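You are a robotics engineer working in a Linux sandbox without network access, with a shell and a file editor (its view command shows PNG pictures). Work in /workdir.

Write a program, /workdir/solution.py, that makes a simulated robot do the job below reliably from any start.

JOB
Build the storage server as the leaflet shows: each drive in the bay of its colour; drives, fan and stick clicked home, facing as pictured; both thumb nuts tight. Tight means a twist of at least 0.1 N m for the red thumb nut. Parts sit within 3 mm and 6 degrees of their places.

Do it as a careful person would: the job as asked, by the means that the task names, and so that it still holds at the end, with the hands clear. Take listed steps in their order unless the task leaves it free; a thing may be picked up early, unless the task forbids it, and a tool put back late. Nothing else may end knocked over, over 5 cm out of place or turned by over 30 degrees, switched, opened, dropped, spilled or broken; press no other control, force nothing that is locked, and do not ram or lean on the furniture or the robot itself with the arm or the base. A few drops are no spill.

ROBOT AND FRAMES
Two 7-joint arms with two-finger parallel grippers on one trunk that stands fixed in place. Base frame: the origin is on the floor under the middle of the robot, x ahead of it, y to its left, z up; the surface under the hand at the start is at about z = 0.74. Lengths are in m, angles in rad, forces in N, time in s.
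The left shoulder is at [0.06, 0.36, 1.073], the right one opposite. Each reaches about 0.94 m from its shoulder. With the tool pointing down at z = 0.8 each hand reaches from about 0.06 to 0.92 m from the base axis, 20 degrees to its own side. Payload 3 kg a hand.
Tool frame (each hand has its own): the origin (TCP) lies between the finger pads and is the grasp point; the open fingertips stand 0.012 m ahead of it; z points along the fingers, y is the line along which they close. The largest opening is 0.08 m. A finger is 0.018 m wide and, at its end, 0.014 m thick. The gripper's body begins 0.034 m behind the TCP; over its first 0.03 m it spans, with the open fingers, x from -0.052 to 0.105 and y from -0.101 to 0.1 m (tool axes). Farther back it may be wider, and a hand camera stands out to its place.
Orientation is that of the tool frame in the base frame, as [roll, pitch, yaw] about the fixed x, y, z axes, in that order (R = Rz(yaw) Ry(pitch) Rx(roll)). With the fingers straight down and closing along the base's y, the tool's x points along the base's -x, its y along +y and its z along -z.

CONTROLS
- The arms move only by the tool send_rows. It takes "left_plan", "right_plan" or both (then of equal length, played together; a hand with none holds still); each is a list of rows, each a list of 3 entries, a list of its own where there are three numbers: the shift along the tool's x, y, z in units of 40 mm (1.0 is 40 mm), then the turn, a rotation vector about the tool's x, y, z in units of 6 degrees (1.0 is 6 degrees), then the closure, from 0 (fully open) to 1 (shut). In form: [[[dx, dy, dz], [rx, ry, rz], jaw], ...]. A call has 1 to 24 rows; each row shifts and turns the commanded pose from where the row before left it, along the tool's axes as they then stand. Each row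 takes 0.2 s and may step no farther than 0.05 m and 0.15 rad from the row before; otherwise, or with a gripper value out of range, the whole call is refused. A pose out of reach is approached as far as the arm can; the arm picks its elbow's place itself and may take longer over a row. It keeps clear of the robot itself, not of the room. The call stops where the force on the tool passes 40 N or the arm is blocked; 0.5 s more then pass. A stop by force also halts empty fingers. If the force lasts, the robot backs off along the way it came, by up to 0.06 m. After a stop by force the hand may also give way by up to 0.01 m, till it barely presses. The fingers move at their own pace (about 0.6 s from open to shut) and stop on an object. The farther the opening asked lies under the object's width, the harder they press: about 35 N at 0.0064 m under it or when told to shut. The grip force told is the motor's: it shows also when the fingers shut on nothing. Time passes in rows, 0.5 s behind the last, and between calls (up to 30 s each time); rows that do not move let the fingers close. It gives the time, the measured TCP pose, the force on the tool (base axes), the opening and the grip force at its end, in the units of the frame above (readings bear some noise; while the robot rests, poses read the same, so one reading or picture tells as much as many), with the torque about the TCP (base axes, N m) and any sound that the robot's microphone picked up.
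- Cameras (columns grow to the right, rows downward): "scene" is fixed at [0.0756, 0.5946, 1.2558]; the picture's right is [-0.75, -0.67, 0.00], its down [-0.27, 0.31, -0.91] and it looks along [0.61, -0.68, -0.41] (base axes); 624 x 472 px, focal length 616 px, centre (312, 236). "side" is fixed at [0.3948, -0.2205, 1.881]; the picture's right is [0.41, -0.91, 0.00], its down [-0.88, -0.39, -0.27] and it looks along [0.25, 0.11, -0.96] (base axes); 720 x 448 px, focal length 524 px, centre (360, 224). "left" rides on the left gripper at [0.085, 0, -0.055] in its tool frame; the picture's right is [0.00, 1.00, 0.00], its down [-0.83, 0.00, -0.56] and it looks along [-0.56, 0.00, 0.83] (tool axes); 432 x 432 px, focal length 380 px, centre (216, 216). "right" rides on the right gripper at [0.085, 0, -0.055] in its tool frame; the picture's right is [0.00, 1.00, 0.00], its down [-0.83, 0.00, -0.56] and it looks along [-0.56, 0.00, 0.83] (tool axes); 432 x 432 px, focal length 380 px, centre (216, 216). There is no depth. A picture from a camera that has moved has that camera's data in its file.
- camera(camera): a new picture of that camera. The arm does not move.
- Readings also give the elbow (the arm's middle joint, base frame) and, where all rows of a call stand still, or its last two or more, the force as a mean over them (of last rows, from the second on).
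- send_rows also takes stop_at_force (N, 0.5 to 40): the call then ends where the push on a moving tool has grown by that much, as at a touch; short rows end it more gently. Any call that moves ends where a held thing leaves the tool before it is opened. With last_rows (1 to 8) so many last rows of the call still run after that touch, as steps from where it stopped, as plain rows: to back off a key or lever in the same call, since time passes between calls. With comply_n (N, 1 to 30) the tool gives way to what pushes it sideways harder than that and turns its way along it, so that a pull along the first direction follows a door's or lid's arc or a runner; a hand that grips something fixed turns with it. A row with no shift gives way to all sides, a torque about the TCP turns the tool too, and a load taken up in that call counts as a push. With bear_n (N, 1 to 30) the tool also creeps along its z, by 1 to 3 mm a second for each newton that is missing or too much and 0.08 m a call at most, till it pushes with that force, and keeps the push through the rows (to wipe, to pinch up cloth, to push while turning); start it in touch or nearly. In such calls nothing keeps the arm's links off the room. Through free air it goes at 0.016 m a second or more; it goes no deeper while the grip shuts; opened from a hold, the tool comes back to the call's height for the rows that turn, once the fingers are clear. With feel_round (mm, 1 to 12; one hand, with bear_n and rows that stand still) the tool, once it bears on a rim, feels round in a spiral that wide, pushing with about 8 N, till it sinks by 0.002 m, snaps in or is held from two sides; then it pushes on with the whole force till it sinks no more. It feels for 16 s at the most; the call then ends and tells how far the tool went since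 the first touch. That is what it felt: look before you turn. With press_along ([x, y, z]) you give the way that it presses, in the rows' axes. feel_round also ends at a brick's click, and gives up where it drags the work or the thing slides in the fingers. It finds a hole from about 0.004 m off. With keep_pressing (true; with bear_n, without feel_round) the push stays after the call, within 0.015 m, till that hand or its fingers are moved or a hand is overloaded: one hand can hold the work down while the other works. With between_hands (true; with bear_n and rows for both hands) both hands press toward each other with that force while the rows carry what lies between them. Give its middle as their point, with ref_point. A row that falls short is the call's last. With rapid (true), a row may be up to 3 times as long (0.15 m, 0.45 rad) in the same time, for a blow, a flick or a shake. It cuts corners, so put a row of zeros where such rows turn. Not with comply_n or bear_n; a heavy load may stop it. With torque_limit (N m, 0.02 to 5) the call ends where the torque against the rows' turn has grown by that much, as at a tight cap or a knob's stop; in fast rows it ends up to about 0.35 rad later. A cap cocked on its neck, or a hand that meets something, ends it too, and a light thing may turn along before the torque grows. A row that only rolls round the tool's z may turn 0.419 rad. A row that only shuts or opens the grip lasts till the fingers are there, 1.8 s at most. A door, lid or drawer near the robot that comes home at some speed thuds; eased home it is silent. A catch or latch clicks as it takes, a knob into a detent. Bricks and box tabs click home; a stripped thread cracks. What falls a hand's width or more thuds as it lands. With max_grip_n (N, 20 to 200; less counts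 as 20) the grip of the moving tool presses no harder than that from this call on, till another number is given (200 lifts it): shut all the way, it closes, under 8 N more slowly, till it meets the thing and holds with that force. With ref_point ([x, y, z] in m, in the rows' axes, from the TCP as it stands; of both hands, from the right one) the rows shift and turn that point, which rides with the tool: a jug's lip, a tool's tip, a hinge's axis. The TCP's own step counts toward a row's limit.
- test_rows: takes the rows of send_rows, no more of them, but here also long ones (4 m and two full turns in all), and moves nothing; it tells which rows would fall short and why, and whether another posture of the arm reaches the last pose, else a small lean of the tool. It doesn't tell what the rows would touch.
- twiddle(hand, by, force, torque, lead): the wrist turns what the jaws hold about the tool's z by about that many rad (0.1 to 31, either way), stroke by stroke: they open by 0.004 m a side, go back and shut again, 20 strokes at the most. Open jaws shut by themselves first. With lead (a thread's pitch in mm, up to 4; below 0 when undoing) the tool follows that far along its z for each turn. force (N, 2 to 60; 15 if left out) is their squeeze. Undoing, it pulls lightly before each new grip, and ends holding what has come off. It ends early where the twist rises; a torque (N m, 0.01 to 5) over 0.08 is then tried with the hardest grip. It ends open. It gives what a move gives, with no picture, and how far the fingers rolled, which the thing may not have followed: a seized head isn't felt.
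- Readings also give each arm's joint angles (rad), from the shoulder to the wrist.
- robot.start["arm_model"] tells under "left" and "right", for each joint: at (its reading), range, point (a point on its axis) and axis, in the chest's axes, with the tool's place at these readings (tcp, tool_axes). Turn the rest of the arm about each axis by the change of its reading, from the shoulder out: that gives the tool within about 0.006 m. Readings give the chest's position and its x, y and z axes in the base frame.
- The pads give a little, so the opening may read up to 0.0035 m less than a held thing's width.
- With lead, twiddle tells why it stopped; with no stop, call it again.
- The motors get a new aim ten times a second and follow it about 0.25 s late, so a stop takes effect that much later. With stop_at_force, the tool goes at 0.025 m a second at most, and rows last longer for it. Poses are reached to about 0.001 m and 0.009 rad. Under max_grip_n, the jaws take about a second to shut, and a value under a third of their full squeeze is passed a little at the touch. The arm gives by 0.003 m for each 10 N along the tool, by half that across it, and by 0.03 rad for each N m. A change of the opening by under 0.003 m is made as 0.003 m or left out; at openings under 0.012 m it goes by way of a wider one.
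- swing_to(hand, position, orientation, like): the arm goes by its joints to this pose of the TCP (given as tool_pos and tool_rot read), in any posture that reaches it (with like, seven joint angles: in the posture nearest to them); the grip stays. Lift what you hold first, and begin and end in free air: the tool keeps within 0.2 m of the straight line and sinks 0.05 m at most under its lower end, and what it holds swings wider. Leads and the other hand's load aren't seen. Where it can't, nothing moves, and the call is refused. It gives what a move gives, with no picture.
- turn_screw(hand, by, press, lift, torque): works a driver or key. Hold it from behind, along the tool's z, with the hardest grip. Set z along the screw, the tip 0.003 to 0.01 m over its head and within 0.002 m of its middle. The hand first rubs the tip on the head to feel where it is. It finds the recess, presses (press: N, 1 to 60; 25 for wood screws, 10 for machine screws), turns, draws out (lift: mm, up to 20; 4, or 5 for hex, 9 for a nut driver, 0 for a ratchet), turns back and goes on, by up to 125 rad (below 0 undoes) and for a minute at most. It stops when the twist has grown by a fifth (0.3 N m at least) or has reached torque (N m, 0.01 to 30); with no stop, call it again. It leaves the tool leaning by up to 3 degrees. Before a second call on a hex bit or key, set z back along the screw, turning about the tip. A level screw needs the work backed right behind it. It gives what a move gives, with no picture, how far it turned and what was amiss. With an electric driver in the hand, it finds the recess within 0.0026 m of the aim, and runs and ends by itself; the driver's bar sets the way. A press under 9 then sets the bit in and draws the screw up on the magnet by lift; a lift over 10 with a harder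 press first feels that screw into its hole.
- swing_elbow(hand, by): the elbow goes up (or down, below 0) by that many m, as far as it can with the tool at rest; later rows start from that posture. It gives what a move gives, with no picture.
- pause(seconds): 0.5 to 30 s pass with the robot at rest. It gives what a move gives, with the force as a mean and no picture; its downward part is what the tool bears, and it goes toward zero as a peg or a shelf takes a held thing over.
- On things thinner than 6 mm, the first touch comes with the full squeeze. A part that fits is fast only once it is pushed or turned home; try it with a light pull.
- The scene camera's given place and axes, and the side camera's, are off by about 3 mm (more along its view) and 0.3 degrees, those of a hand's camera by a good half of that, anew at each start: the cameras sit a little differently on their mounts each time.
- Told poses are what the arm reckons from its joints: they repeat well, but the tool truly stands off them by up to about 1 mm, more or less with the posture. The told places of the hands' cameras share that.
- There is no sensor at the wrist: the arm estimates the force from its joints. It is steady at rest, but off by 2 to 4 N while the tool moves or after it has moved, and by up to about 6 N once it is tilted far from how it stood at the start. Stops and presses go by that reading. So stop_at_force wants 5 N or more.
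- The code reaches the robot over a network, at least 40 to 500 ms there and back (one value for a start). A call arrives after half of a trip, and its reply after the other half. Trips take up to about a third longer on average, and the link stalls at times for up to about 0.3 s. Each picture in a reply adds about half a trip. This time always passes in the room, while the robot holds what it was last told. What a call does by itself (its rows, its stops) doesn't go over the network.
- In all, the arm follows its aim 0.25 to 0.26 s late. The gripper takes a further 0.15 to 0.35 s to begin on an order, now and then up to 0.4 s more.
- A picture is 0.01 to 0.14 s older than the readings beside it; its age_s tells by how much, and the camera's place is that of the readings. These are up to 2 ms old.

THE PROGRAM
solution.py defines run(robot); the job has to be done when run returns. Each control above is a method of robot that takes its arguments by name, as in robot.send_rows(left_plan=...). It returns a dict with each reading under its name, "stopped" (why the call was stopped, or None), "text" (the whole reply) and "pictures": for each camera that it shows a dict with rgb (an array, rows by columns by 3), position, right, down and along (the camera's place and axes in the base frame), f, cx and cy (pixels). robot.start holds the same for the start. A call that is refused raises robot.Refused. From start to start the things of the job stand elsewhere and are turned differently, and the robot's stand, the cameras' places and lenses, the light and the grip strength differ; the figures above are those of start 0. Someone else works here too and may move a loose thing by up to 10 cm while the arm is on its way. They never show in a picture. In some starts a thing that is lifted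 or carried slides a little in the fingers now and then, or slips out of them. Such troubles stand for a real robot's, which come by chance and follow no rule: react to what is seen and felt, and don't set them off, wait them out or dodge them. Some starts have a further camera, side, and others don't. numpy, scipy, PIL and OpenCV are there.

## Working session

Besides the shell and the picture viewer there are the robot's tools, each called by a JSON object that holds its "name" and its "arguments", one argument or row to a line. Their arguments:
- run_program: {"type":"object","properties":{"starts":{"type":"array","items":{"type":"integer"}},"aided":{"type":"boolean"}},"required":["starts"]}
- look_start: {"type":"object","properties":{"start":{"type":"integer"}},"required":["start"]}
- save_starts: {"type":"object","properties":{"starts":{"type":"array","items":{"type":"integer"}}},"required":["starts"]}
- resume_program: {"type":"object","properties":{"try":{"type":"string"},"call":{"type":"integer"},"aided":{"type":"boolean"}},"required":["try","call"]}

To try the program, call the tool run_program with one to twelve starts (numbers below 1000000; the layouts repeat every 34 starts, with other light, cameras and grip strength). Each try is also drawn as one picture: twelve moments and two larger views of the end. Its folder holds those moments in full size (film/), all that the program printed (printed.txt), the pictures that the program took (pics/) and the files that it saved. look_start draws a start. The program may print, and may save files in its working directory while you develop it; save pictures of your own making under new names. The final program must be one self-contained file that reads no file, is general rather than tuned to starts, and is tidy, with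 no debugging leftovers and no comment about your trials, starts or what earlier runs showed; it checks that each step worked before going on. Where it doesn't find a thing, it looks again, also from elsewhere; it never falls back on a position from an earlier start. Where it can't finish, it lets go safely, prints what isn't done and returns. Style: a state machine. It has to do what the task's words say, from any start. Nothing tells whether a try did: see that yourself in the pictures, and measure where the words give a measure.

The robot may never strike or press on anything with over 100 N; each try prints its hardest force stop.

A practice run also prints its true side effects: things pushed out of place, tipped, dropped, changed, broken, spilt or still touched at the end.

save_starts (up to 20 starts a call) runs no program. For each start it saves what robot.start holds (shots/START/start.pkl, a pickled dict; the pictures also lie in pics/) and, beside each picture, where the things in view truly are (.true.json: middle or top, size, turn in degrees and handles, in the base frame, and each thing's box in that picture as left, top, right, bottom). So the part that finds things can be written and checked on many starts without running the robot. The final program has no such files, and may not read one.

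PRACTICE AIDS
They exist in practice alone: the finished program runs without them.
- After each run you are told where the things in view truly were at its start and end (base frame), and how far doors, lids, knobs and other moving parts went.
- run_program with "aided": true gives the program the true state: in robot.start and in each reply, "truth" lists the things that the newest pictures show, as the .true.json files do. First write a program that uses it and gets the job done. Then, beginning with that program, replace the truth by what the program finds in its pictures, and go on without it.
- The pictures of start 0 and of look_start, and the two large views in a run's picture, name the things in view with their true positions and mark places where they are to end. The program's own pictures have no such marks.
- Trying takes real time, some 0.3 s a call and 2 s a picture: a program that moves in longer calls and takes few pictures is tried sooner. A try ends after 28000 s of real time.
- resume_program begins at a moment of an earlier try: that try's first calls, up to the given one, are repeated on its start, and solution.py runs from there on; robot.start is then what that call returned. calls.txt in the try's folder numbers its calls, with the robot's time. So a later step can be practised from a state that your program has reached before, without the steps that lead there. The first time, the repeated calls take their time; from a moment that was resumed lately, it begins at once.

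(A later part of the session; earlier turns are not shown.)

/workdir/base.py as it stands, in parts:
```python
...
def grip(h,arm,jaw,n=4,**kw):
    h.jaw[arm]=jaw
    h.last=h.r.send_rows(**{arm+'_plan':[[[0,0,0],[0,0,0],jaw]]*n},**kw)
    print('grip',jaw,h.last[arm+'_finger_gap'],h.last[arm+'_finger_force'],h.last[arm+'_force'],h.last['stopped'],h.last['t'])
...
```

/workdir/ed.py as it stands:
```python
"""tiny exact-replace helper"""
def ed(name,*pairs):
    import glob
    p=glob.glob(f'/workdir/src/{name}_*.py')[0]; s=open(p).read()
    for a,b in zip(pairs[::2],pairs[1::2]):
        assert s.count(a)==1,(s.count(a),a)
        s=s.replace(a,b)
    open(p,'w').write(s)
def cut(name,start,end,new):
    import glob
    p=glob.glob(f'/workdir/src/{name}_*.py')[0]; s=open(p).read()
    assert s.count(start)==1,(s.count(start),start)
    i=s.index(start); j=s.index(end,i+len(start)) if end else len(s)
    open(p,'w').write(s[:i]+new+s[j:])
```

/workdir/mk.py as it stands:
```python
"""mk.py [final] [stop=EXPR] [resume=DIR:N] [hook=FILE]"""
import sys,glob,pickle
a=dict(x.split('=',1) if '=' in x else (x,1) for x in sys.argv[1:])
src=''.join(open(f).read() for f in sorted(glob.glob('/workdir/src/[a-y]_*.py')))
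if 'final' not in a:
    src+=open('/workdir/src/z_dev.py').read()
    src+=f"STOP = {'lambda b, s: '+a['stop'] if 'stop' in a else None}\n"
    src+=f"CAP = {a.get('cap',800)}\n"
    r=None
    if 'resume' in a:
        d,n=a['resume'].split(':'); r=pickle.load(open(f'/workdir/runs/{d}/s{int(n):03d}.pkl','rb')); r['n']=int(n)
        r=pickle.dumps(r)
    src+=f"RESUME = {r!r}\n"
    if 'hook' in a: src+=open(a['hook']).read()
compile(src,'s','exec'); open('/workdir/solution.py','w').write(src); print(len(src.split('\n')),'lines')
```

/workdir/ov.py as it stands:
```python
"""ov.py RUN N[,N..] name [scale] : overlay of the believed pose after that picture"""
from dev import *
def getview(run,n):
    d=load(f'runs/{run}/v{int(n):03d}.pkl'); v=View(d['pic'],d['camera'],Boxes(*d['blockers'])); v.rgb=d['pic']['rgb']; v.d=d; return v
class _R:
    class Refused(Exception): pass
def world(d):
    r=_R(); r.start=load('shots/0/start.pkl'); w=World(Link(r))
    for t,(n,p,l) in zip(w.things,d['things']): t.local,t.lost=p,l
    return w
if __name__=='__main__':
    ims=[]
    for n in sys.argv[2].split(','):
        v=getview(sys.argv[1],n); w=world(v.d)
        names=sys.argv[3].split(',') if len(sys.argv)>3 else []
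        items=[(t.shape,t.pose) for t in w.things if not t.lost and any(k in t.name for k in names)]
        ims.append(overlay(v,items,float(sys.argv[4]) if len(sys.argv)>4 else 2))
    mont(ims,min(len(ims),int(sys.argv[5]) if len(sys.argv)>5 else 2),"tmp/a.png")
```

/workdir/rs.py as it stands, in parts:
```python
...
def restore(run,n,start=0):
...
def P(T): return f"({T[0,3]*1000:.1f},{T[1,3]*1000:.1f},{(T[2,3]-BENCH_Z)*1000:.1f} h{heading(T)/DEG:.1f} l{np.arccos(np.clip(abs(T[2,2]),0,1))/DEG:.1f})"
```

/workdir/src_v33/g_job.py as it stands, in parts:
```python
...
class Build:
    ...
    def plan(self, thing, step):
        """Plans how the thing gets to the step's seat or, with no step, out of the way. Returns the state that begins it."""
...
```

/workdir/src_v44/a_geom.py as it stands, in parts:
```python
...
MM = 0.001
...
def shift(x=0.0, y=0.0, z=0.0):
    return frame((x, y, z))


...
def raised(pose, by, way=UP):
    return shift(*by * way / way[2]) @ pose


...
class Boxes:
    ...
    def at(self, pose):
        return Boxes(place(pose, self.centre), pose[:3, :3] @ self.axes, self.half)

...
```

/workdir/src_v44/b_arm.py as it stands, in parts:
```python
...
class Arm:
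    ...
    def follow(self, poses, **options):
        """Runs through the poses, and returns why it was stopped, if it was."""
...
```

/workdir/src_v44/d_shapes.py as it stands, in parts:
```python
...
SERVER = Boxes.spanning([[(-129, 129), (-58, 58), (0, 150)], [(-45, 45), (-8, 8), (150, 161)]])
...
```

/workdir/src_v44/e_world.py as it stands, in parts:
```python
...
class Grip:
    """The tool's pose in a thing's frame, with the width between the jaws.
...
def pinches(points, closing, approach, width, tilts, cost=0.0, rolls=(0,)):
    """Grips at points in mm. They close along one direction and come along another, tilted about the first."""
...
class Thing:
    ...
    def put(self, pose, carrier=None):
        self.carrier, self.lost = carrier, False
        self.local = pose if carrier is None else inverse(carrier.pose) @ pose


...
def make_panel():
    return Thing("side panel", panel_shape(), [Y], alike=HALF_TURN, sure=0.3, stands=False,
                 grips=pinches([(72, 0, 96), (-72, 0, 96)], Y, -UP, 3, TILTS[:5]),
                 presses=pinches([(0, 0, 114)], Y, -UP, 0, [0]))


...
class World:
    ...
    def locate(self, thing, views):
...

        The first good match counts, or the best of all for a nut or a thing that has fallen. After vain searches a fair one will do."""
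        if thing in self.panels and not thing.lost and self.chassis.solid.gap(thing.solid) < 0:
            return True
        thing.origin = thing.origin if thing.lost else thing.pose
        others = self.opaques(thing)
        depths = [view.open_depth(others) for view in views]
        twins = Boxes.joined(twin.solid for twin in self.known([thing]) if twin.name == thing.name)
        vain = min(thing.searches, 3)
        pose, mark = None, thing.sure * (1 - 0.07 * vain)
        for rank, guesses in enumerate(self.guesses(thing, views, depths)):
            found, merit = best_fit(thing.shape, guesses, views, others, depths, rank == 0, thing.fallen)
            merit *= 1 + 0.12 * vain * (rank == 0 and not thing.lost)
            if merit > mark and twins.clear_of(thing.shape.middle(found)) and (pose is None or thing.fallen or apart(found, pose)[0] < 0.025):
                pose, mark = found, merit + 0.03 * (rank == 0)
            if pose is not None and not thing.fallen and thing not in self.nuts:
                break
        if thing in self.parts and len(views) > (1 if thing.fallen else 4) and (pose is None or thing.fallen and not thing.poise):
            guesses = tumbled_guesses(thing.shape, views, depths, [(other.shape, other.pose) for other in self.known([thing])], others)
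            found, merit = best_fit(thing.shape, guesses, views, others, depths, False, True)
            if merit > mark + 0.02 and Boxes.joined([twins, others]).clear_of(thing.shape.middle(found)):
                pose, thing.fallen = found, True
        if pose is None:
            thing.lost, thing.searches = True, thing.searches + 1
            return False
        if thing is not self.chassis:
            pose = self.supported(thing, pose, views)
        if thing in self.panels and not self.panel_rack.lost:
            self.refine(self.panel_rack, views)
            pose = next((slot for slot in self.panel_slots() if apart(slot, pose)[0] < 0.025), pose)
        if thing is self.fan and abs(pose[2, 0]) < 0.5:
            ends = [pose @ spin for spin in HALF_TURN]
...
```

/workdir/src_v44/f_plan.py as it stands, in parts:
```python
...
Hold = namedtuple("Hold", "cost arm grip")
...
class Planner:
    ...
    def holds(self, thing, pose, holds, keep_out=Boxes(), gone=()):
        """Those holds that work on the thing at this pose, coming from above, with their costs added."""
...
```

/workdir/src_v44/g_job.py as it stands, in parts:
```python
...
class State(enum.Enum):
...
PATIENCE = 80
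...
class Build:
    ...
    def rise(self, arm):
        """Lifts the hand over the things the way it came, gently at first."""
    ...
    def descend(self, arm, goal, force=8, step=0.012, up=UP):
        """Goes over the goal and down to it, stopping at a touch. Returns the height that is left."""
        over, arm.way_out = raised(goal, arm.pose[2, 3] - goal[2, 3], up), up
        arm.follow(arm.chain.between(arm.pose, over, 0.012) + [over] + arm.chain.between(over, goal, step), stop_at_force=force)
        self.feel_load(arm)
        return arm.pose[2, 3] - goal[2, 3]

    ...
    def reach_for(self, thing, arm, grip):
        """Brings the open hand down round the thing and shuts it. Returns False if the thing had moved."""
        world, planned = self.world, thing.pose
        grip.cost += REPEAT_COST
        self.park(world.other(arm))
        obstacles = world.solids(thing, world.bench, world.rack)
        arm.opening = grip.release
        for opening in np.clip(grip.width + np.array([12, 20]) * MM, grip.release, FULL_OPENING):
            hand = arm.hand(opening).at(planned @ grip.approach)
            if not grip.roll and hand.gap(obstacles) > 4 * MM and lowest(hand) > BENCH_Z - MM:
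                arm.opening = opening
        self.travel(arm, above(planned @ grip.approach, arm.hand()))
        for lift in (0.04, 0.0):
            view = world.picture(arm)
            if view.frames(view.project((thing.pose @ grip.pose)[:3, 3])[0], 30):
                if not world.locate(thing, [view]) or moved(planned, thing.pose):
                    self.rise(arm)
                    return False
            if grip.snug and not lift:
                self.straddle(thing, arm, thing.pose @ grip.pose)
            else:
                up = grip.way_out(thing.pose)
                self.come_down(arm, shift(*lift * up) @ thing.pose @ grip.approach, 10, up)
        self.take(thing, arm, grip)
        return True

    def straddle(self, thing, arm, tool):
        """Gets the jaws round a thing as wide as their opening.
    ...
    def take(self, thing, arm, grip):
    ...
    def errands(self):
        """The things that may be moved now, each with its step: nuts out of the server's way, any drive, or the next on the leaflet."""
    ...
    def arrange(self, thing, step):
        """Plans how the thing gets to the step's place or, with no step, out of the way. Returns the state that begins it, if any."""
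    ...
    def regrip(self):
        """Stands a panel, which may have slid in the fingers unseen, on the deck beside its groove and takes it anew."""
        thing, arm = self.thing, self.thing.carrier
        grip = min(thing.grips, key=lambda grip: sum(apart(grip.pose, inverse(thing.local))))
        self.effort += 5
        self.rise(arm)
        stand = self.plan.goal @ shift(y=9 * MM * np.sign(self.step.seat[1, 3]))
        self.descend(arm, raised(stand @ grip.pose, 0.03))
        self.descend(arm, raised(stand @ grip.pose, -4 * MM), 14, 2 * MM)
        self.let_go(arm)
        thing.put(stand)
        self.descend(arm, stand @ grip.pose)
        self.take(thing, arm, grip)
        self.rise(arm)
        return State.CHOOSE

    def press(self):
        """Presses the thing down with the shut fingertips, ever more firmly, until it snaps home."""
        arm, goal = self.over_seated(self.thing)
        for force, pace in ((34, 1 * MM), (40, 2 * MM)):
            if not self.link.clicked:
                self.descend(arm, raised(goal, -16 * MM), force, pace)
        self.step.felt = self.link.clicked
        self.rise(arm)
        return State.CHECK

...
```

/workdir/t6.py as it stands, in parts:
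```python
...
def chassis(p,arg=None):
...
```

```bash
cd /workdir && cat src/c_see.py
```

```text
# ---------------------------------------------------------------- seeing

HUES = {"red": (0, 11), "orange": (24, 11), "yellow": (48, 13), "green": (138, 35), "blue": (214, 22), "purple": (264, 22)}
COLOURS = (*HUES, "dull", "dark", "grey", "light", "beige", "any")
RANDOM = np.random.default_rng(0)


def soft(value):
    return 0.5 + 0.5 * np.tanh(value)


def sample(image, pixels):
    """The image's values at these pixel places, of any leading shape."""
    flat = np.float32(pixels).reshape(-1, 2)
    grid = np.resize(flat, (len(flat) // 1024 + 1, 1024, 2))
    values = cv2.remap(image, grid, None, cv2.INTER_LINEAR, borderMode=cv2.BORDER_REPLICATE)
    return values.reshape(-1, *image.shape[2:])[:len(flat)].reshape(*pixels.shape[:-1], *image.shape[2:])


def line_field(image, floor):
    """For each pixel a complex number that grows with an edge's contrast, up to 1, and turns twice as fast as the edge."""
    slope = cv2.Scharr(image, -1, 1, 0, scale=1 / 32) + 1j * cv2.Scharr(image, -1, 0, 1, scale=1 / 32)
    return -(slope ** 2).sum(2) / ((np.abs(slope) ** 2).sum(2) + floor ** 2)


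def camera_pose(picture):
    axes = np.transpose([picture["right"], picture["down"], picture["along"]])
    return frame(picture["position"], Rotation.from_matrix(axes).as_matrix())


class View:
    """A picture with its camera, its colour maps, its gradients and what blocks its sight."""

    def __init__(self, picture, camera, blockers):
        self.camera, self.focal = camera, picture["f"]
        self.centre = np.array([picture["cx"], picture["cy"]]) - 0.5
        self.blockers = blockers
        rgb = cv2.GaussianBlur(np.float32(picture["rgb"]), (0, 0), 0.7) + 4
        self.size = np.array(rgb.shape[1::-1])
        plain = rgb[(np.ptp(rgb, axis=2) < 0.3 * rgb.max(2)) & (rgb.max(2) >= np.percentile(rgb.max(2), 35))]
        if len(plain):
            rgb /= np.median(plain / plain.mean(1, keepdims=True), axis=0) * np.median(plain)
        self.colours = self.colour_maps(rgb)
        self.root = np.sqrt(rgb)
        self.slopes = [cv2.Scharr(self.root, -1, *order, scale=1 / 32) for order in ((1, 0), (0, 1))]

    @property
    def eye(self):
        return self.camera[:3, 3]

    @staticmethod
    def colour_maps(rgb):
        hue, saturation, value = cv2.split(cv2.cvtColor(rgb, cv2.COLOR_RGB2HSV))
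        vivid = soft((saturation - 0.33) / 0.07) * soft((value - 0.22) / 0.06)
        maps = [vivid * soft((width - np.abs((hue - middle + 180) % 360 - 180)) / 4) for middle, width in HUES.values()]
        dark, grey = soft((0.6 - value) / 0.12), soft((0.76 - value) / 0.06)
        red, green, blue = cv2.split(cv2.GaussianBlur(rgb, (0, 0), 1.0))
        warm, light = soft(((red + green) / (2 * blue) - 1.045) / 0.035), (1 - vivid) * (1 - dark)
        return np.dstack([*maps, 1 - vivid, (1 - vivid) * dark, (1 - vivid) * grey, light, light * warm, np.ones_like(dark)])

    def project(self, points):
        local = (points - self.eye) @ self.camera[:3, :3]
        depth = np.maximum(local[..., 2], 1e-3)
        return self.centre + self.focal * local[..., :2] / depth[..., None], depth

    def rays(self, pixels):
        return np.c_[(pixels - self.centre) / self.focal, np.ones(len(pixels))] @ self.camera[:3, :3].T

    def frames(self, pixels, margin=3):
        return ((pixels > margin) & (pixels < self.size - 1 - margin)).all(-1)

    def colour_at(self, pixels, colours):
        column, row = np.moveaxis(np.clip(np.rint(pixels), 0, self.size - 1).astype(int), -1, 0)
        return self.colours[row, column, colours]

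    def open_depth(self, others):
        """How far the sight is free, for every fourth pixel."""
        columns, rows = np.meshgrid(*(np.arange(0, size + 4, 4) for size in self.size))
        rays = self.rays(np.c_[columns.ravel(), rows.ravel()])
        return Boxes.joined([self.blockers, others.grown(3 * MM)]).hit(self.eye, rays).reshape(rows.shape)

    def reaches(self, pixels, depth, free):
        """Which places lie in the picture, within its free depth."""
        column, row = np.moveaxis(np.rint(np.clip(pixels, 0, self.size) / 4).astype(int), -1, 0)
        return self.frames(pixels) & (free[row, column] > depth - 2 * MM)

    def shows(self, points, normals, blockers):
        """Which surface points lie in the picture, face the camera and are not hidden."""
        shown = self.frames(self.project(points)[0]) & ((unit(self.eye - points) * normals).sum(1) > 0.06)
        shown[shown] = Boxes.joined([self.blockers, blockers]).hit(self.eye, points[shown] - self.eye) > 1
        return shown


class Shape:
    """A thing's model in its own frame, built from parts given in mm."""

    def __init__(self, colour="any", lean=0.15 * DEG):
        self.colour, self.lean = colour, lean
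        self.solid, self.opaque = Boxes(), Boxes()
        self.edges, self.spots = np.zeros((0, 11)), np.zeros((0, 7))

    def middle(self, pose):
        """A level frame in the middle of the thing."""
        corners = self.solid.corners().reshape(-1, 3)
        return frame(place(pose, (corners.min(0) + corners.max(0)) / 2))

    def doubt(self, distance, askew=False):
        """The spread for a thing at rest whose place is known to about this distance."""
        size, lean = np.linalg.norm(self.solid.corners()[..., :2], axis=2).max(), 7 * DEG if askew else self.lean
        return [distance, distance, min(0.02 * size, 1.2 * MM) + lean * size, lean, lean, min(distance / size, 0.2)]

    def upper_spots(self, pose):
        """A choice of the coloured spots that do not face down in this pose, in the base frame."""
        spots = np.c_[place(pose, self.spots[:, :3]), self.spots[:, 3:6] @ pose[:3, :3].T, self.spots[:, 6]]
        spots = spots[(spots[:, 5] > -0.1) & (self.opaque.distance(self.spots[:, :3]) > 0)]
        kinds = [spots[spots[:, 6] == kind] for kind in np.unique(spots[:, 6])]
        return np.concatenate([kind[np.argsort(np.arange(len(kind)) * 0.618 % 1 - 0.6 * kind[:, 5])[:30]]
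                               for kind in kinds if len(kinds) == 1 or COLOURS[int(kind[0, 6])] != "any"])

    def add_edges(self, points, tangents, normal, colour, girth=0.0):
        """Edge points whose colour lies to the left of the tangent, seen from outside."""
        ways = [np.broadcast_to(way, points.shape) for way in (tangents, normal)]
        rest = np.tile([COLOURS.index(colour), girth * MM], (len(points), 1))
        self.edges = np.r_[self.edges, np.hstack([points * MM, *ways, rest])]

    def add_spots(self, points, normal, colour):
        self.spots = np.r_[self.spots, np.c_[points * MM, np.tile([*normal, COLOURS.index(colour)], (len(points), 1))]]

    def line(self, start, end, normal, colour, girth=0.0, trim=0.5):
        way = np.subtract(end, start, dtype=float)
        length = np.linalg.norm(way)
        if length > 2 * trim + 2:
            count = int(1.3 * np.sqrt(length)) + 1
            along = trim + (np.arange(count) + 0.5) / count * (length - 2 * trim)
            self.add_edges(start + along[:, None] * way / length, way / length, normal, colour, girth)

    def quad(self, corners, normal, colour, trim=0.5):
        corners = np.array(corners, float)
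        if np.cross(corners[1] - corners[0], corners[3] - corners[0]) @ normal < 0:
            corners = corners[::-1]
        for start, end in zip(corners, np.roll(corners, -1, 0)):
            self.line(start, end, normal, colour, trim=trim)
        a, b = corners[1] - corners[0], corners[3] - corners[0]
        counts = [int(np.sqrt(np.linalg.norm(side)) / 1.8) + 1 for side in (a, b)]
        self.add_spots(np.array([corners[0] + (i + 0.5) / counts[0] * a + (j + 0.5) / counts[1] * b
                                 for i, j in np.ndindex(*counts)]), normal, colour)

    def face(self, spans, axis, sign, colour, trim=0.5):
        """The face of the box with these spans that looks along an axis."""
        u, v = (axis + 1) % 3, (axis + 2) % 3
        corners = np.full((4, 3), float(spans[axis][int(sign > 0)]))
        corners[:, u], corners[:, v] = np.take(spans[u], [0, 1, 1, 0]), np.take(spans[v], [0, 0, 1, 1])
        self.quad(corners, sign * np.eye(3)[axis], colour, trim)

    def block(self, spans, inset=0.0):
        """Room that the thing takes; less the inset, it also hides what lies behind."""
        self.solid = Boxes.joined([self.solid, Boxes.spanning(spans)])
        if inset is not None:
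            self.opaque = Boxes.joined([self.opaque, Boxes.spanning(spans).grown(-(0.1 + np.array(inset)) * MM)])

    def box(self, x, y, z, colour, trim=0.5, bevel=0.0, clear=False):
        self.block((x, y, z), None if clear else bevel * 0.7)
        outer = np.array([x, y, z], float)
        inner = outer + [bevel, -bevel]
        for axis, sign in itertools.product(range(3), (-1, 1)):
            self.face(np.where(np.arange(3)[:, None] == axis, outer, inner), axis, sign, colour, trim)
        for axis, signs in itertools.product(range(3) if bevel else (), itertools.product((-1, 1), repeat=2)):
            a, b = (sign * np.eye(3)[(axis + k) % 3] for k, sign in zip((1, 2), signs))
            middle, half = inner.mean(1), np.ptp(inner, axis=1) / 2
            ends = [middle + (a + b + sign * np.eye(3)[axis]) * half for sign in (-1, 1)]
            self.quad([ends[0] + bevel * a, ends[1] + bevel * a, ends[1] + bevel * b, ends[0] + bevel * b], unit(a + b), colour)

    def pocket(self, x, y, half, z, wall, colour, mouth):
        """A walled slot round the place x, y."""
        self.box((x - half[0], x + half[0]), (y - half[1], y + half[1]), z, colour)
        self.face([(x - half[0] + wall, x + half[0] - wall), (y - half[1] + wall, y + half[1] - wall), z], 2, 1, mouth)

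    def disc(self, centre, radius, colour, axis=2, sign=1, rim=False):
        normal, u = sign * np.eye(3)[axis], np.eye(3)[(axis + 1) % 3]
        angles = np.linspace(0, 2 * np.pi, 4 * int(1.6 * np.sqrt(radius)) + 4, endpoint=False)[:, None]
        outward = np.cos(angles) * u + np.sin(angles) * np.cross(normal, u)
        self.add_edges(centre + radius * outward, np.cross(normal, outward), normal, colour)
        self.add_spots(centre + 0.55 * radius * outward[::2], normal, colour)
        if rim:
            self.add_edges(centre + radius * outward, np.cross(outward, normal), outward, colour)

    def cylinder(self, x, y, z, radius, colour):
        self.block(((x - radius, x + radius), (y - radius, y + radius), z), (0.32 * radius, 0.32 * radius, 0))
        for sign in (-1, 1):
            self.disc((x, y, z[sign > 0]), radius, colour, sign=sign, rim=sign < 0)
            self.line((x, y, z[sign > 0]), (x, y, z[sign < 0]), (0, 0, 0), colour, girth=radius)


def edges_in_sight(shape, pose, view, others):
    """The points, tangents and colours of those edges that the view shows."""
    edges = shape.edges
    points, tangents, normals = place(pose, edges[:, :3]), edges[:, 3:6] @ pose[:3, :3].T, edges[:, 6:9] @ pose[:3, :3].T
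    to_eye = unit(view.eye - points)
    normals = np.where(edges[:, 10:] > 0, to_eye, normals)
    points = points + edges[:, 10:] * unit(np.cross(tangents, to_eye))
    shown = view.shows(points, normals, Boxes.joined([others, shape.opaque.at(pose)]))
    shown &= np.linalg.norm(np.cross(tangents, to_eye), axis=1) > 0.15
    return points[shown], tangents[shown], edges[shown, 9].astype(int)


def edge_evidence(shape, pose, view, others, about, spread):
    """For each edge point in sight: how it moves across itself with the pose, and the picture's edges near it."""
    points, tangents, colours = edges_in_sight(shape, pose, view, others)
    pixels, depth = view.project(points)
    along = unit(view.project(points + MM * tangents)[0] - pixels)
    outward = np.c_[-along[:, 1], along[:, 0]]
    gradient = np.c_[view.focal * outward, -(outward * (pixels - view.centre)).sum(1)] / depth[:, None]
    gradient = gradient @ view.camera[:3, :3].T @ about[:3, :3]
    moves = np.c_[gradient, np.cross(place(inverse(about), points), gradient)] * spread
    reach = int(np.clip(2.5 * np.linalg.norm(moves, axis=1).max(initial=0), 5, 60))
    offsets = np.arange(-reach, reach + 0.1, 0.5)
    line = pixels[:, None] + offsets[:, None] * outward[:, None]
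    du, dv = (sum(sample(slope, line + side * along[:, None]) for side in (-1.5, 0, 1.5)) / 3 for slope in view.slopes)
    across = np.linalg.norm(du * outward[:, None, :1] + dv * outward[:, None, 1:], axis=2)
    aslant = np.linalg.norm(du * along[:, None, :1] + dv * along[:, None, 1:], axis=2)
    before, here, after = across[:, :-2], across[:, 1:-1], across[:, 2:]
    clear = np.maximum(here - 1.5 * aslant[:, 1:-1], 0) ** 2
    inside = view.colour_at(line[:, 1:-1] - 1.8 * outward[:, None], colours[:, None])
    weights = clear / (clear + 0.02 ** 2) * (0.2 + 0.8 * inside) * (here > before) * (here >= after) * view.frames(line[:, 1:-1], 1)
    places = offsets[1:-1] + 0.25 * np.clip((after - before) / (2 * here - before - after + 1e-9), -1, 1)
    best = np.argsort(-weights * np.exp(-(offsets[1:-1] / reach) ** 2), axis=1)[:, :6]
    return moves, np.take_along_axis(places, best, 1), np.take_along_axis(weights, best, 1)


def anneal(score, width, rounds, count):
    """The best of ever narrower random trials of six unit-spread numbers."""
    elite = np.zeros((1, 6))
    for _ in range(rounds):
        trials = np.r_[elite, elite[RANDOM.integers(len(elite), size=count)] + width * RANDOM.normal(size=(count, 6))]
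        elite = trials[np.argsort(-score(trials, width))[:count // 16]]
        width *= 0.62
    return elite[0]


def fit(shape, pose, views, others, about, spread):
    """Lays the model's edges on those in the pictures. The pose may err by spread in the frame about.

    Returns the pose and the share of the edges that were found."""
    spread, total = np.array(spread), np.zeros(6)
    result, share = pose, 0.0
    for width, rounds in ((1.0, 7), (0.25, 4), (0.05, 0)):
        evidence = [edge_evidence(shape, result, view, others, about, spread) for view in views]
        moves, places, weights = (np.float32(np.concatenate(part)) for part in zip(*evidence))
        if len(moves) < 8:
            return pose, 0.0
        lever = np.linalg.norm(moves, axis=1)
        firmness = 0.004 * len(moves)

        def score(trials, width):
            misses = (np.float32(trials) @ moves.T)[:, None] - places.T
            blur = np.maximum(0.4 * width * lever, 0.9)
            return (weights.T / (1 + (misses / blur) ** 2)).max(1).sum(1) - firmness * ((total + trials) ** 2).sum(1)

        step = anneal(score, width, rounds, 400)
        for _ in range(8):
            misses = places - (moves @ step)[:, None]
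            pull = weights * np.exp(-misses ** 2 / 1.6)
            pull *= pull / (pull.sum(1, keepdims=True) + 1e-9)
            step += np.linalg.solve((moves.T * pull.sum(1)) @ moves + firmness * np.eye(6),
                                    moves.T @ (pull * misses).sum(1) - firmness * (total + step))
        share = float((weights * np.exp(-misses ** 2 / 3)).max(1).mean())
        total += step
        result = about @ twist(total * spread) @ inverse(about) @ pose
    return result, share


def colour_match(spots, turns, places, views, depths, expected=False):
    """How well the pictures bear out a thing's colours, for many poses given by their turns and places.

    Faces seen at a glancing angle may glare and count little. Unless the thing is expected there, its first colour has to be in sight."""
    points = spots[:, :3] @ turns.transpose(0, 2, 1) + places[:, None]
    normals = spots[:, 3:6] @ turns.transpose(0, 2, 1)
    colours = spots[:, 6].astype(int)
    agree, seen = np.zeros((2, *points.shape[:2]))
    for view, free in zip(views, depths):
        pixels, depth = view.project(points)
        weight = np.clip(4 * (unit(view.eye - points) * normals).sum(2) - 0.7, 0, 1) * view.reaches(pixels, depth, free)
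        agree += weight * view.colour_at(pixels, colours)
        seen += weight
    kinds = colours[:, None] == np.unique(colours)
    in_sight = np.minimum(seen, 1) @ kinds / kinds.sum(0)
    borne, trust = (agree @ kinds) / (seen @ kinds + 1e-6), in_sight / (in_sight + 0.15) + 1e-6
    return np.exp(np.average(np.log(0.05 + borne), 1, trust)) * (trust.max(1) if expected else trust[:, 0])


def colour_guesses(shape, rest, views, taken, depths):
    """Poses, lying in the way rest, that put the thing's colours where the pictures show them."""
    spots, level = shape.upper_spots(rest), lowest(shape.solid.at(rest)) + 5 * MM
    colour = COLOURS.index(shape.colour)
    anchors = spots[spots[:, 6] == colour]
    anchors = anchors[anchors[:, 5] >= anchors[:, 5].max() - 0.5]

    def match(trials):
        turns = Rotation.from_rotvec(trials[:, 2:] * UP).as_matrix()
        free = taken.distance(np.c_[trials[:, :2], np.full(len(trials), level)]) > 0
        return colour_match(spots, turns, np.c_[trials[:, :2], np.zeros(len(trials))], views, depths) * (1 + free)

    seeds = [np.array([[0.7, 0, 0]])]
    for view, free in zip(views, depths):
        pixels = np.argwhere(view.colours[..., colour] > 0.7)[:, ::-1]
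        if len(pixels):
            pixels = pixels[RANDOM.integers(len(pixels), size=4000)]
            rays, anchor = view.rays(pixels), anchors[RANDOM.integers(len(anchors), size=len(pixels))]
            depth = (anchor[:, 2] - view.eye[2]) / rays[:, 2]
            yaw = RANDOM.uniform(-np.pi, np.pi, len(pixels))
            offset = (anchor[:, 0] + 1j * anchor[:, 1]) * np.exp(1j * yaw)
            trials = np.c_[view.eye[:2] + depth[:, None] * rays[:, :2] - np.c_[offset.real, offset.imag], yaw]
            seeds.append(trials[(depth > 0) & view.reaches(pixels, depth, free)][:1200])
    seeds = np.concatenate(seeds)
    seeds = seeds[np.argsort(-match(seeds))]
    size = np.linalg.norm(spots[:, :2], axis=1).max()
    scale = np.array([0.12 * size + 2 * MM] * 2 + [0.5])
    guesses = []
    while len(seeds) and len(guesses) < 5:
        seed = seeds[0]
        best = seed + scale * anneal(lambda trials, _: match(seed + scale * trials[:, :3]), 1.0, 7, 200)[:3]
        guesses.append(shift(*best[:2]) @ turn(z=best[2]) @ rest)
        seeds = seeds[np.linalg.norm(seeds[:, None, :2] - [seed[:2], best[:2]], axis=2).min(1) > 0.6 * size + 5 * MM]
    return guesses


def unexplained(view, colour, known, others, free):
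    """The picture's lines that are no edges of the known things, and its free depth without their patches of this colour."""
    drawn, free = np.zeros((*view.size[::-1], 2), np.float32), free.copy()
    for shape, pose in known:
        points, tangents, _ = edges_in_sight(shape, pose, view, others)
        for start, end in zip(*(view.project(points + side * tangents)[0] for side in (-6 * MM, 6 * MM))):
            doubled = np.exp(2j * np.arctan2(*(end - start)[::-1]))
            cv2.line(drawn, np.int32(start + 0.5), np.int32(end + 0.5), (doubled.real, doubled.imag), 4)
        for pixel, depth in zip(*view.project(place(pose, shape.spots[shape.spots[:, 6] == colour, :3]))):
            cv2.circle(free, np.int32(pixel / 4 + 0.5), int(9 * MM * view.focal / depth / 4) + 1, 0, -1)
    lines = line_field(view.root, 0.02)
    lines = np.dstack([lines.real, lines.imag])
    return lines * ((drawn * unit(lines)).sum(2, keepdims=True) < 0.7), free


def tumbled_guesses(shape, views, depths, known, others):
    """Poses of any lean at which the thing accounts for colours and lines that the known things don't."""
    colour = COLOURS.index(shape.colour)
    lines, depths = zip(*(unexplained(view, colour, known, others, free) for view, free in zip(views, depths)))
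    spots, edges = (RANDOM.permutation(part[shape.opaque.distance(part[:, :3]) > 0])[:count]
                    for part, count in ((shape.spots[shape.spots[:, 6] == colour], 50), (shape.edges, 140)))
    hub, middle, corners = spots[:, :3].mean(0), shape.middle(np.eye(4))[:3, 3], shape.solid.corners().reshape(-1, 3)
    size = np.linalg.norm(corners - hub, axis=1).max()

    def support(points, normals):
        """For each view: the pixels of these points, and which of them are in sight."""
        for view, free in zip(views, depths):
            pixels, depth = view.project(points)
            yield view, pixels, (((view.eye - points) * normals).sum(-1) > 0.1 * depth) & view.reaches(pixels, depth, free)

    def colouring(points, normals):
        return sum(seen * (view.colour_at(pixels, colour) - 0.5) for view, pixels, seen in support(points, normals))

    def score(turns, places, width):
        turns = turns.as_matrix().transpose(0, 2, 1)
        marks = colouring((spots[:, :3] - hub) @ turns + places[:, None], spots[:, 3:6] @ turns).mean(1)
        points, tangents, blur = (edges[:, :3] - hub) @ turns + places[:, None], edges[:, 3:6] @ turns, 1 + 4 * width
        for field, (view, pixels, seen) in zip(lines, support(points, edges[:, 6:9] @ turns)):
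            u, v = np.moveaxis(unit(view.project(points + MM * tangents)[0] - pixels), -1, 0)
            found = sample(cv2.GaussianBlur(field, (0, 0), blur) * blur, pixels)
            marks += 2 * (seen * (np.clip(found[..., 0] * (u * u - v * v) + found[..., 1] * 2 * u * v, 0, 1) - 0.1)).mean(1)
        sunk = BENCH_Z - ((corners - hub) @ turns[..., 2:]).min((1, 2)) - places[:, 2]
        return marks - np.maximum(sunk / size - 0.2 * width, 0) - (others.distance(places + (middle - hub) @ turns) == 0)

    places = [np.array([[0.7, 0, BENCH_Z]])]
    for view, free in zip(views, depths):
        pixels = np.argwhere(view.colours[..., colour] > 0.6)[:, ::-1]
        rays = view.rays(RANDOM.permutation(pixels[view.reaches(pixels, 0.05, free)])[:1500].repeat(10, 0))
        places.append(view.eye + rays * (BENCH_Z + RANDOM.uniform(0, 0.17, (len(rays), 1)) - view.eye[2]) / rays[:, 2:])
    places = np.concatenate(places)
    odds = np.exp(4 * colouring(places, UP))
    places, turns = places[RANDOM.choice(len(places), 8000, p=odds / odds.sum())], Rotation.random(8000, RANDOM)
    places -= turns.apply(RANDOM.choice(spots[:, :3], 8000) - hub)
    brood = 1
    for width in 0.85 ** np.arange(18):
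        marks = score(turns, places, width).reshape(-1, brood)
        leaders = (marks.argmax(1) + brood * np.arange(len(marks)))[np.argsort(-marks.max(1))[:int(12 + 500 * width ** 3)]]
        guesses = [frame(places[leader], turns[leader].as_matrix()) @ shift(*-hub) for leader in leaders[:5]]
        brood = 3000 // len(leaders)
        noise = width * RANDOM.normal(size=(len(leaders) * brood, 6)) * np.tile(np.linspace(0, 1, brood), len(leaders))[:, None]
        turns, places = Rotation.from_rotvec(0.3 * noise[:, :3]) * turns[leaders.repeat(brood)], places[leaders.repeat(brood)] + 0.08 * size * noise[:, 3:]
    return guesses


def outline_guesses(shape, yaws, views, depths):
    """Poses that put the thing's lowest edges on straight lines of the bench top as seen from above."""
    cell = 2.5 * MM
    grid = np.stack(np.meshgrid(np.arange(0.35, 1.2, cell), np.arange(-0.85, 0.7, cell), [BENCH_Z + 2 * MM], indexing="ij"), -1)[:, :, 0]
    lines, seen = 0j, 1e-3
    for view, free in zip(views, depths):
        pixels, depth = view.project(grid)
        shown = cv2.erode(np.uint8(view.reaches(pixels, depth, free)), np.ones((5, 5)))
        lines, seen = lines - shown * line_field(sample(view.root, pixels), 0.01).conj(), seen + shown
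    lines = lines / seen
    edges = shape.edges[(np.abs(shape.edges[:, 2]) < 5 * MM) & (np.abs(shape.edges[:, 5]) < 0.1)]
    points, tangents = edges[:, 0] + 1j * edges[:, 1], edges[:, 3] + 1j * edges[:, 4]
    reach = int(np.abs(points).max() / cell) + 1
    scores = []
    for yaw in yaws:
        cells = np.rint(points * np.exp(1j * yaw) / cell) + reach * (1 + 1j)
        pattern = np.zeros((2 * reach + 1,) * 2, complex)
        np.add.at(pattern, (cells.real.astype(int), cells.imag.astype(int)), (tangents * np.exp(1j * yaw)) ** 2)
        scores.append(sum(cv2.filter2D(np.float32(part(lines)), -1, np.float32(part(pattern)), borderType=cv2.BORDER_CONSTANT)
                          for part in (np.real, np.imag)))
    best, which = np.max(scores, 0), np.argmax(scores, 0)
    peaks = np.argwhere(best == cv2.dilate(best, np.ones((15, 15))))
    peaks = sorted(map(tuple, peaks), key=lambda peak: -best[peak])[:5]
    return [shift(*grid[peak][:2], BENCH_Z) @ turn(z=yaws[which[peak]]) for peak in peaks]


def likeness(shape, pose, views, depths, expected=True):
    return colour_match(shape.upper_spots(pose), np.eye(3)[None], np.zeros((1, 3)), views, depths, expected)[0]


def best_fit(shape, guesses, views, others, depths, expected, fallen):
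    """Fits the likeliest guesses. Returns the best pose and its mark from 0 to 1."""
    ranked = sorted(((likeness(shape, pose, views, depths, expected), pose) for pose in guesses), key=lambda guess: -guess[0])
    results = [(None, 0.0)]
    for (value, guess), askew in itertools.product(ranked[:5], {False, fallen}):
        if value > 0.8 * ranked[0][0]:
            pose, share = fit(shape, guess, views, others, shape.middle(guess), shape.doubt(5 * MM, askew))
            results.append((pose, float(np.sqrt(likeness(shape, pose, views, depths, expected) * share)) - 0.05 * askew))
    return max(results, key=lambda result: result[1])
```

```bash
cd /workdir && cat > /tmp/e1.py <<'EOF'
from ed import *
ed('c','seeds.append(trials[(depth > 0) & view','seeds.append(trials[(depth > 0) & (depth < 1) & view')
ed('e','''        vain = min(thing.searches, 3)
        pose, mark = None, thing.sure * (1 - 0.07 * vain)
''','''        pose, fair, mark = None, None, thing.sure * (1 - 0.07 * min(thing.searches, 3) * thing.lost)
''','''            merit *= 1 + 0.12 * vain * (rank == 0 and not thing.lost)
''','''            if rank == 0 and thing.searches and not thing.lost and merit > 0.66 * thing.sure:
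                fair = found
''','''        if pose is None:
            thing.lost, thing.searches = True''','''        pose = fair if pose is None else pose
        if pose is None:
            thing.lost, thing.searches = True''',
'pinches([(72, 0, 96), (-72, 0, 96)]','pinches([(72, 0, 94.3), (-72, 0, 94.3)]')
ed('g','''        thing.put(stand)
        self.descend(arm, stand @ grip.pose)
''','''        thing.put(stand)
        arm.follow([raised(arm.pose, 6 * MM)])
        self.descend(arm, stand @ grip.pose)
''','''        self.step.felt = self.link.clicked
        self.rise(arm)
''','''        self.rise(arm)
        self.step.felt = self.link.clicked
''')
EOF
PYTHONPATH=$PYTHONPATH:. python /tmp/e1.py && cat rs.py && cat > tmp/pn.py <<'EOF'
from rs import *
for run,n in (('052_start1102',224),('052_start1106',340),('052_start1123',279)):
    import glob,re
    ns=sorted(int(re.search(r's(\d+)\.pkl',f)[1]) for f in glob.glob(f'runs/{run}/s[0-9]*.pkl'))
    n=max(k for k in ns if k<=n)
    b=restore(run,n); w=b.world
    print(run,n,[s.done for s in b.steps])
    for th,st in b.errands()[:1]:
        b.keep_out=S.SERVER.at(w.chassis.pose)
        print(th.name,b.arrange(th,st),b.plan.final,round(b.plan.cost,2),P(th.pose@b.plan.first.grip.pose))
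        g=b.plan.first.grip; arm=b.plan.first.arm
        for dz in (0,-1,-1.5,-2,-3):
            gp=S.Grip(S.shift(z=dz*S.MM)@g.pose,g.width)
            print(dz,[round(h.cost,2) for h in b.planner.holds(th,b.plan.goal,[S.Hold(0,arm,gp)])])
EOF
PYTHONPATH=$PYTHONPATH:. python tmp/pn.py
```

```text
"""restore a Build offline from sNNN.pkl"""
from dev import *
from ov import getview
class R:
    class Refused(Exception): pass
def restore(run,n,start=0):
    s=load(glob.glob(f'runs/{run}*/s{n:03d}.pkl')[0]); r=R(); r.start=s.get('readings') or load(f'shots/{start}/start.pkl')
    b=Build(r); w=b.world
    for th,(local,lost,car) in zip(w.things,s['things']):
        th.gripped,th.local,th.lost,th.carrier=local,local,lost,{None:None,'chassis':w.chassis,'left':w.arms[0],'right':w.arms[1]}[car]
    for th,f in zip(w.things,s.get('fallen',())): th.fallen,th.origin=f
    for x,d in zip(b.steps,s['done']): x.done=d
    for a,(o,op,wd) in zip(w.arms,s['arms']): a.camera_offset,a.opening,a.width=o,op,wd
    b.aligned=s['aligned']; b.thing=None if s['thing'] is None else w.things[s['thing']]
    return b
def P(T): return f"({T[0,3]*1000:.1f},{T[1,3]*1000:.1f},{(T[2,3]-BENCH_Z)*1000:.1f} h{heading(T)/DEG:.1f} l{np.arccos(np.clip(abs(T[2,2]),0,1))/DEG:.1f})"
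052_start1102 224 [True, True, True, True, True, True, True, False, False, False, False, False]Traceback (most recent call last):
  File "/workdir/tmp/pn.py", line 9, in <module>
    b.keep_out=S.SERVER.at(w.chassis.pose)
               ^
NameError: name 'S' is not defined
```

```bash
cd /workdir && sed -i 's/S\.//g' tmp/pn.py && PYTHONPATH=$PYTHONPATH:. python tmp/pn.py
```

```text
052_start1102 224 [True, True, True, True, True, True, True, False, False, False, False, False]
side panel State.PICK True 0.74 (586.1,-391.3,98.4 h-89.8 l0.1)
0 [np.float64(0.63)]
-1 [np.float64(0.79)]
-1.5 [np.float64(0.88)]
-2 []
-3 []
052_start1106 340 [True, True, True, True, True, True, True, False, False, False, False, False]
side panel State.PICK True 0.69 (634.6,-492.5,98.4 h-89.9 l0.1)
0 [np.float64(0.62)]
-1 [np.float64(0.78)]
-1.5 [np.float64(0.88)]
-2 []
-3 []
052_start1123 277 [True, True, True, True, True, True, True, False, False, False, False, False]
side panel State.PICK True 0.69 (636.3,-491.7,98.4 h-89.7 l0.1)
0 [np.float64(0.62)]
-1 [np.float64(0.78)]
-1.5 [np.float64(0.88)]
-2 []
-3 []
```

```bash
cd /workdir && cat > /tmp/e1.py <<'EOF'
from ed import *
ed('g','''        self.take(thing, arm, grip)
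        self.rise(arm)
        return State.CHOOSE
''','''        self.take(thing, arm, grip)
        self.rise(arm)
        return State.CHOOSE if self.effort > PATIENCE else State.CARRY
''')
EOF
PYTHONPATH=$PYTHONPATH:. python /tmp/e1.py && cp -r src src_v45 && python mk.py cap=900
```

```text
2444 lines
```

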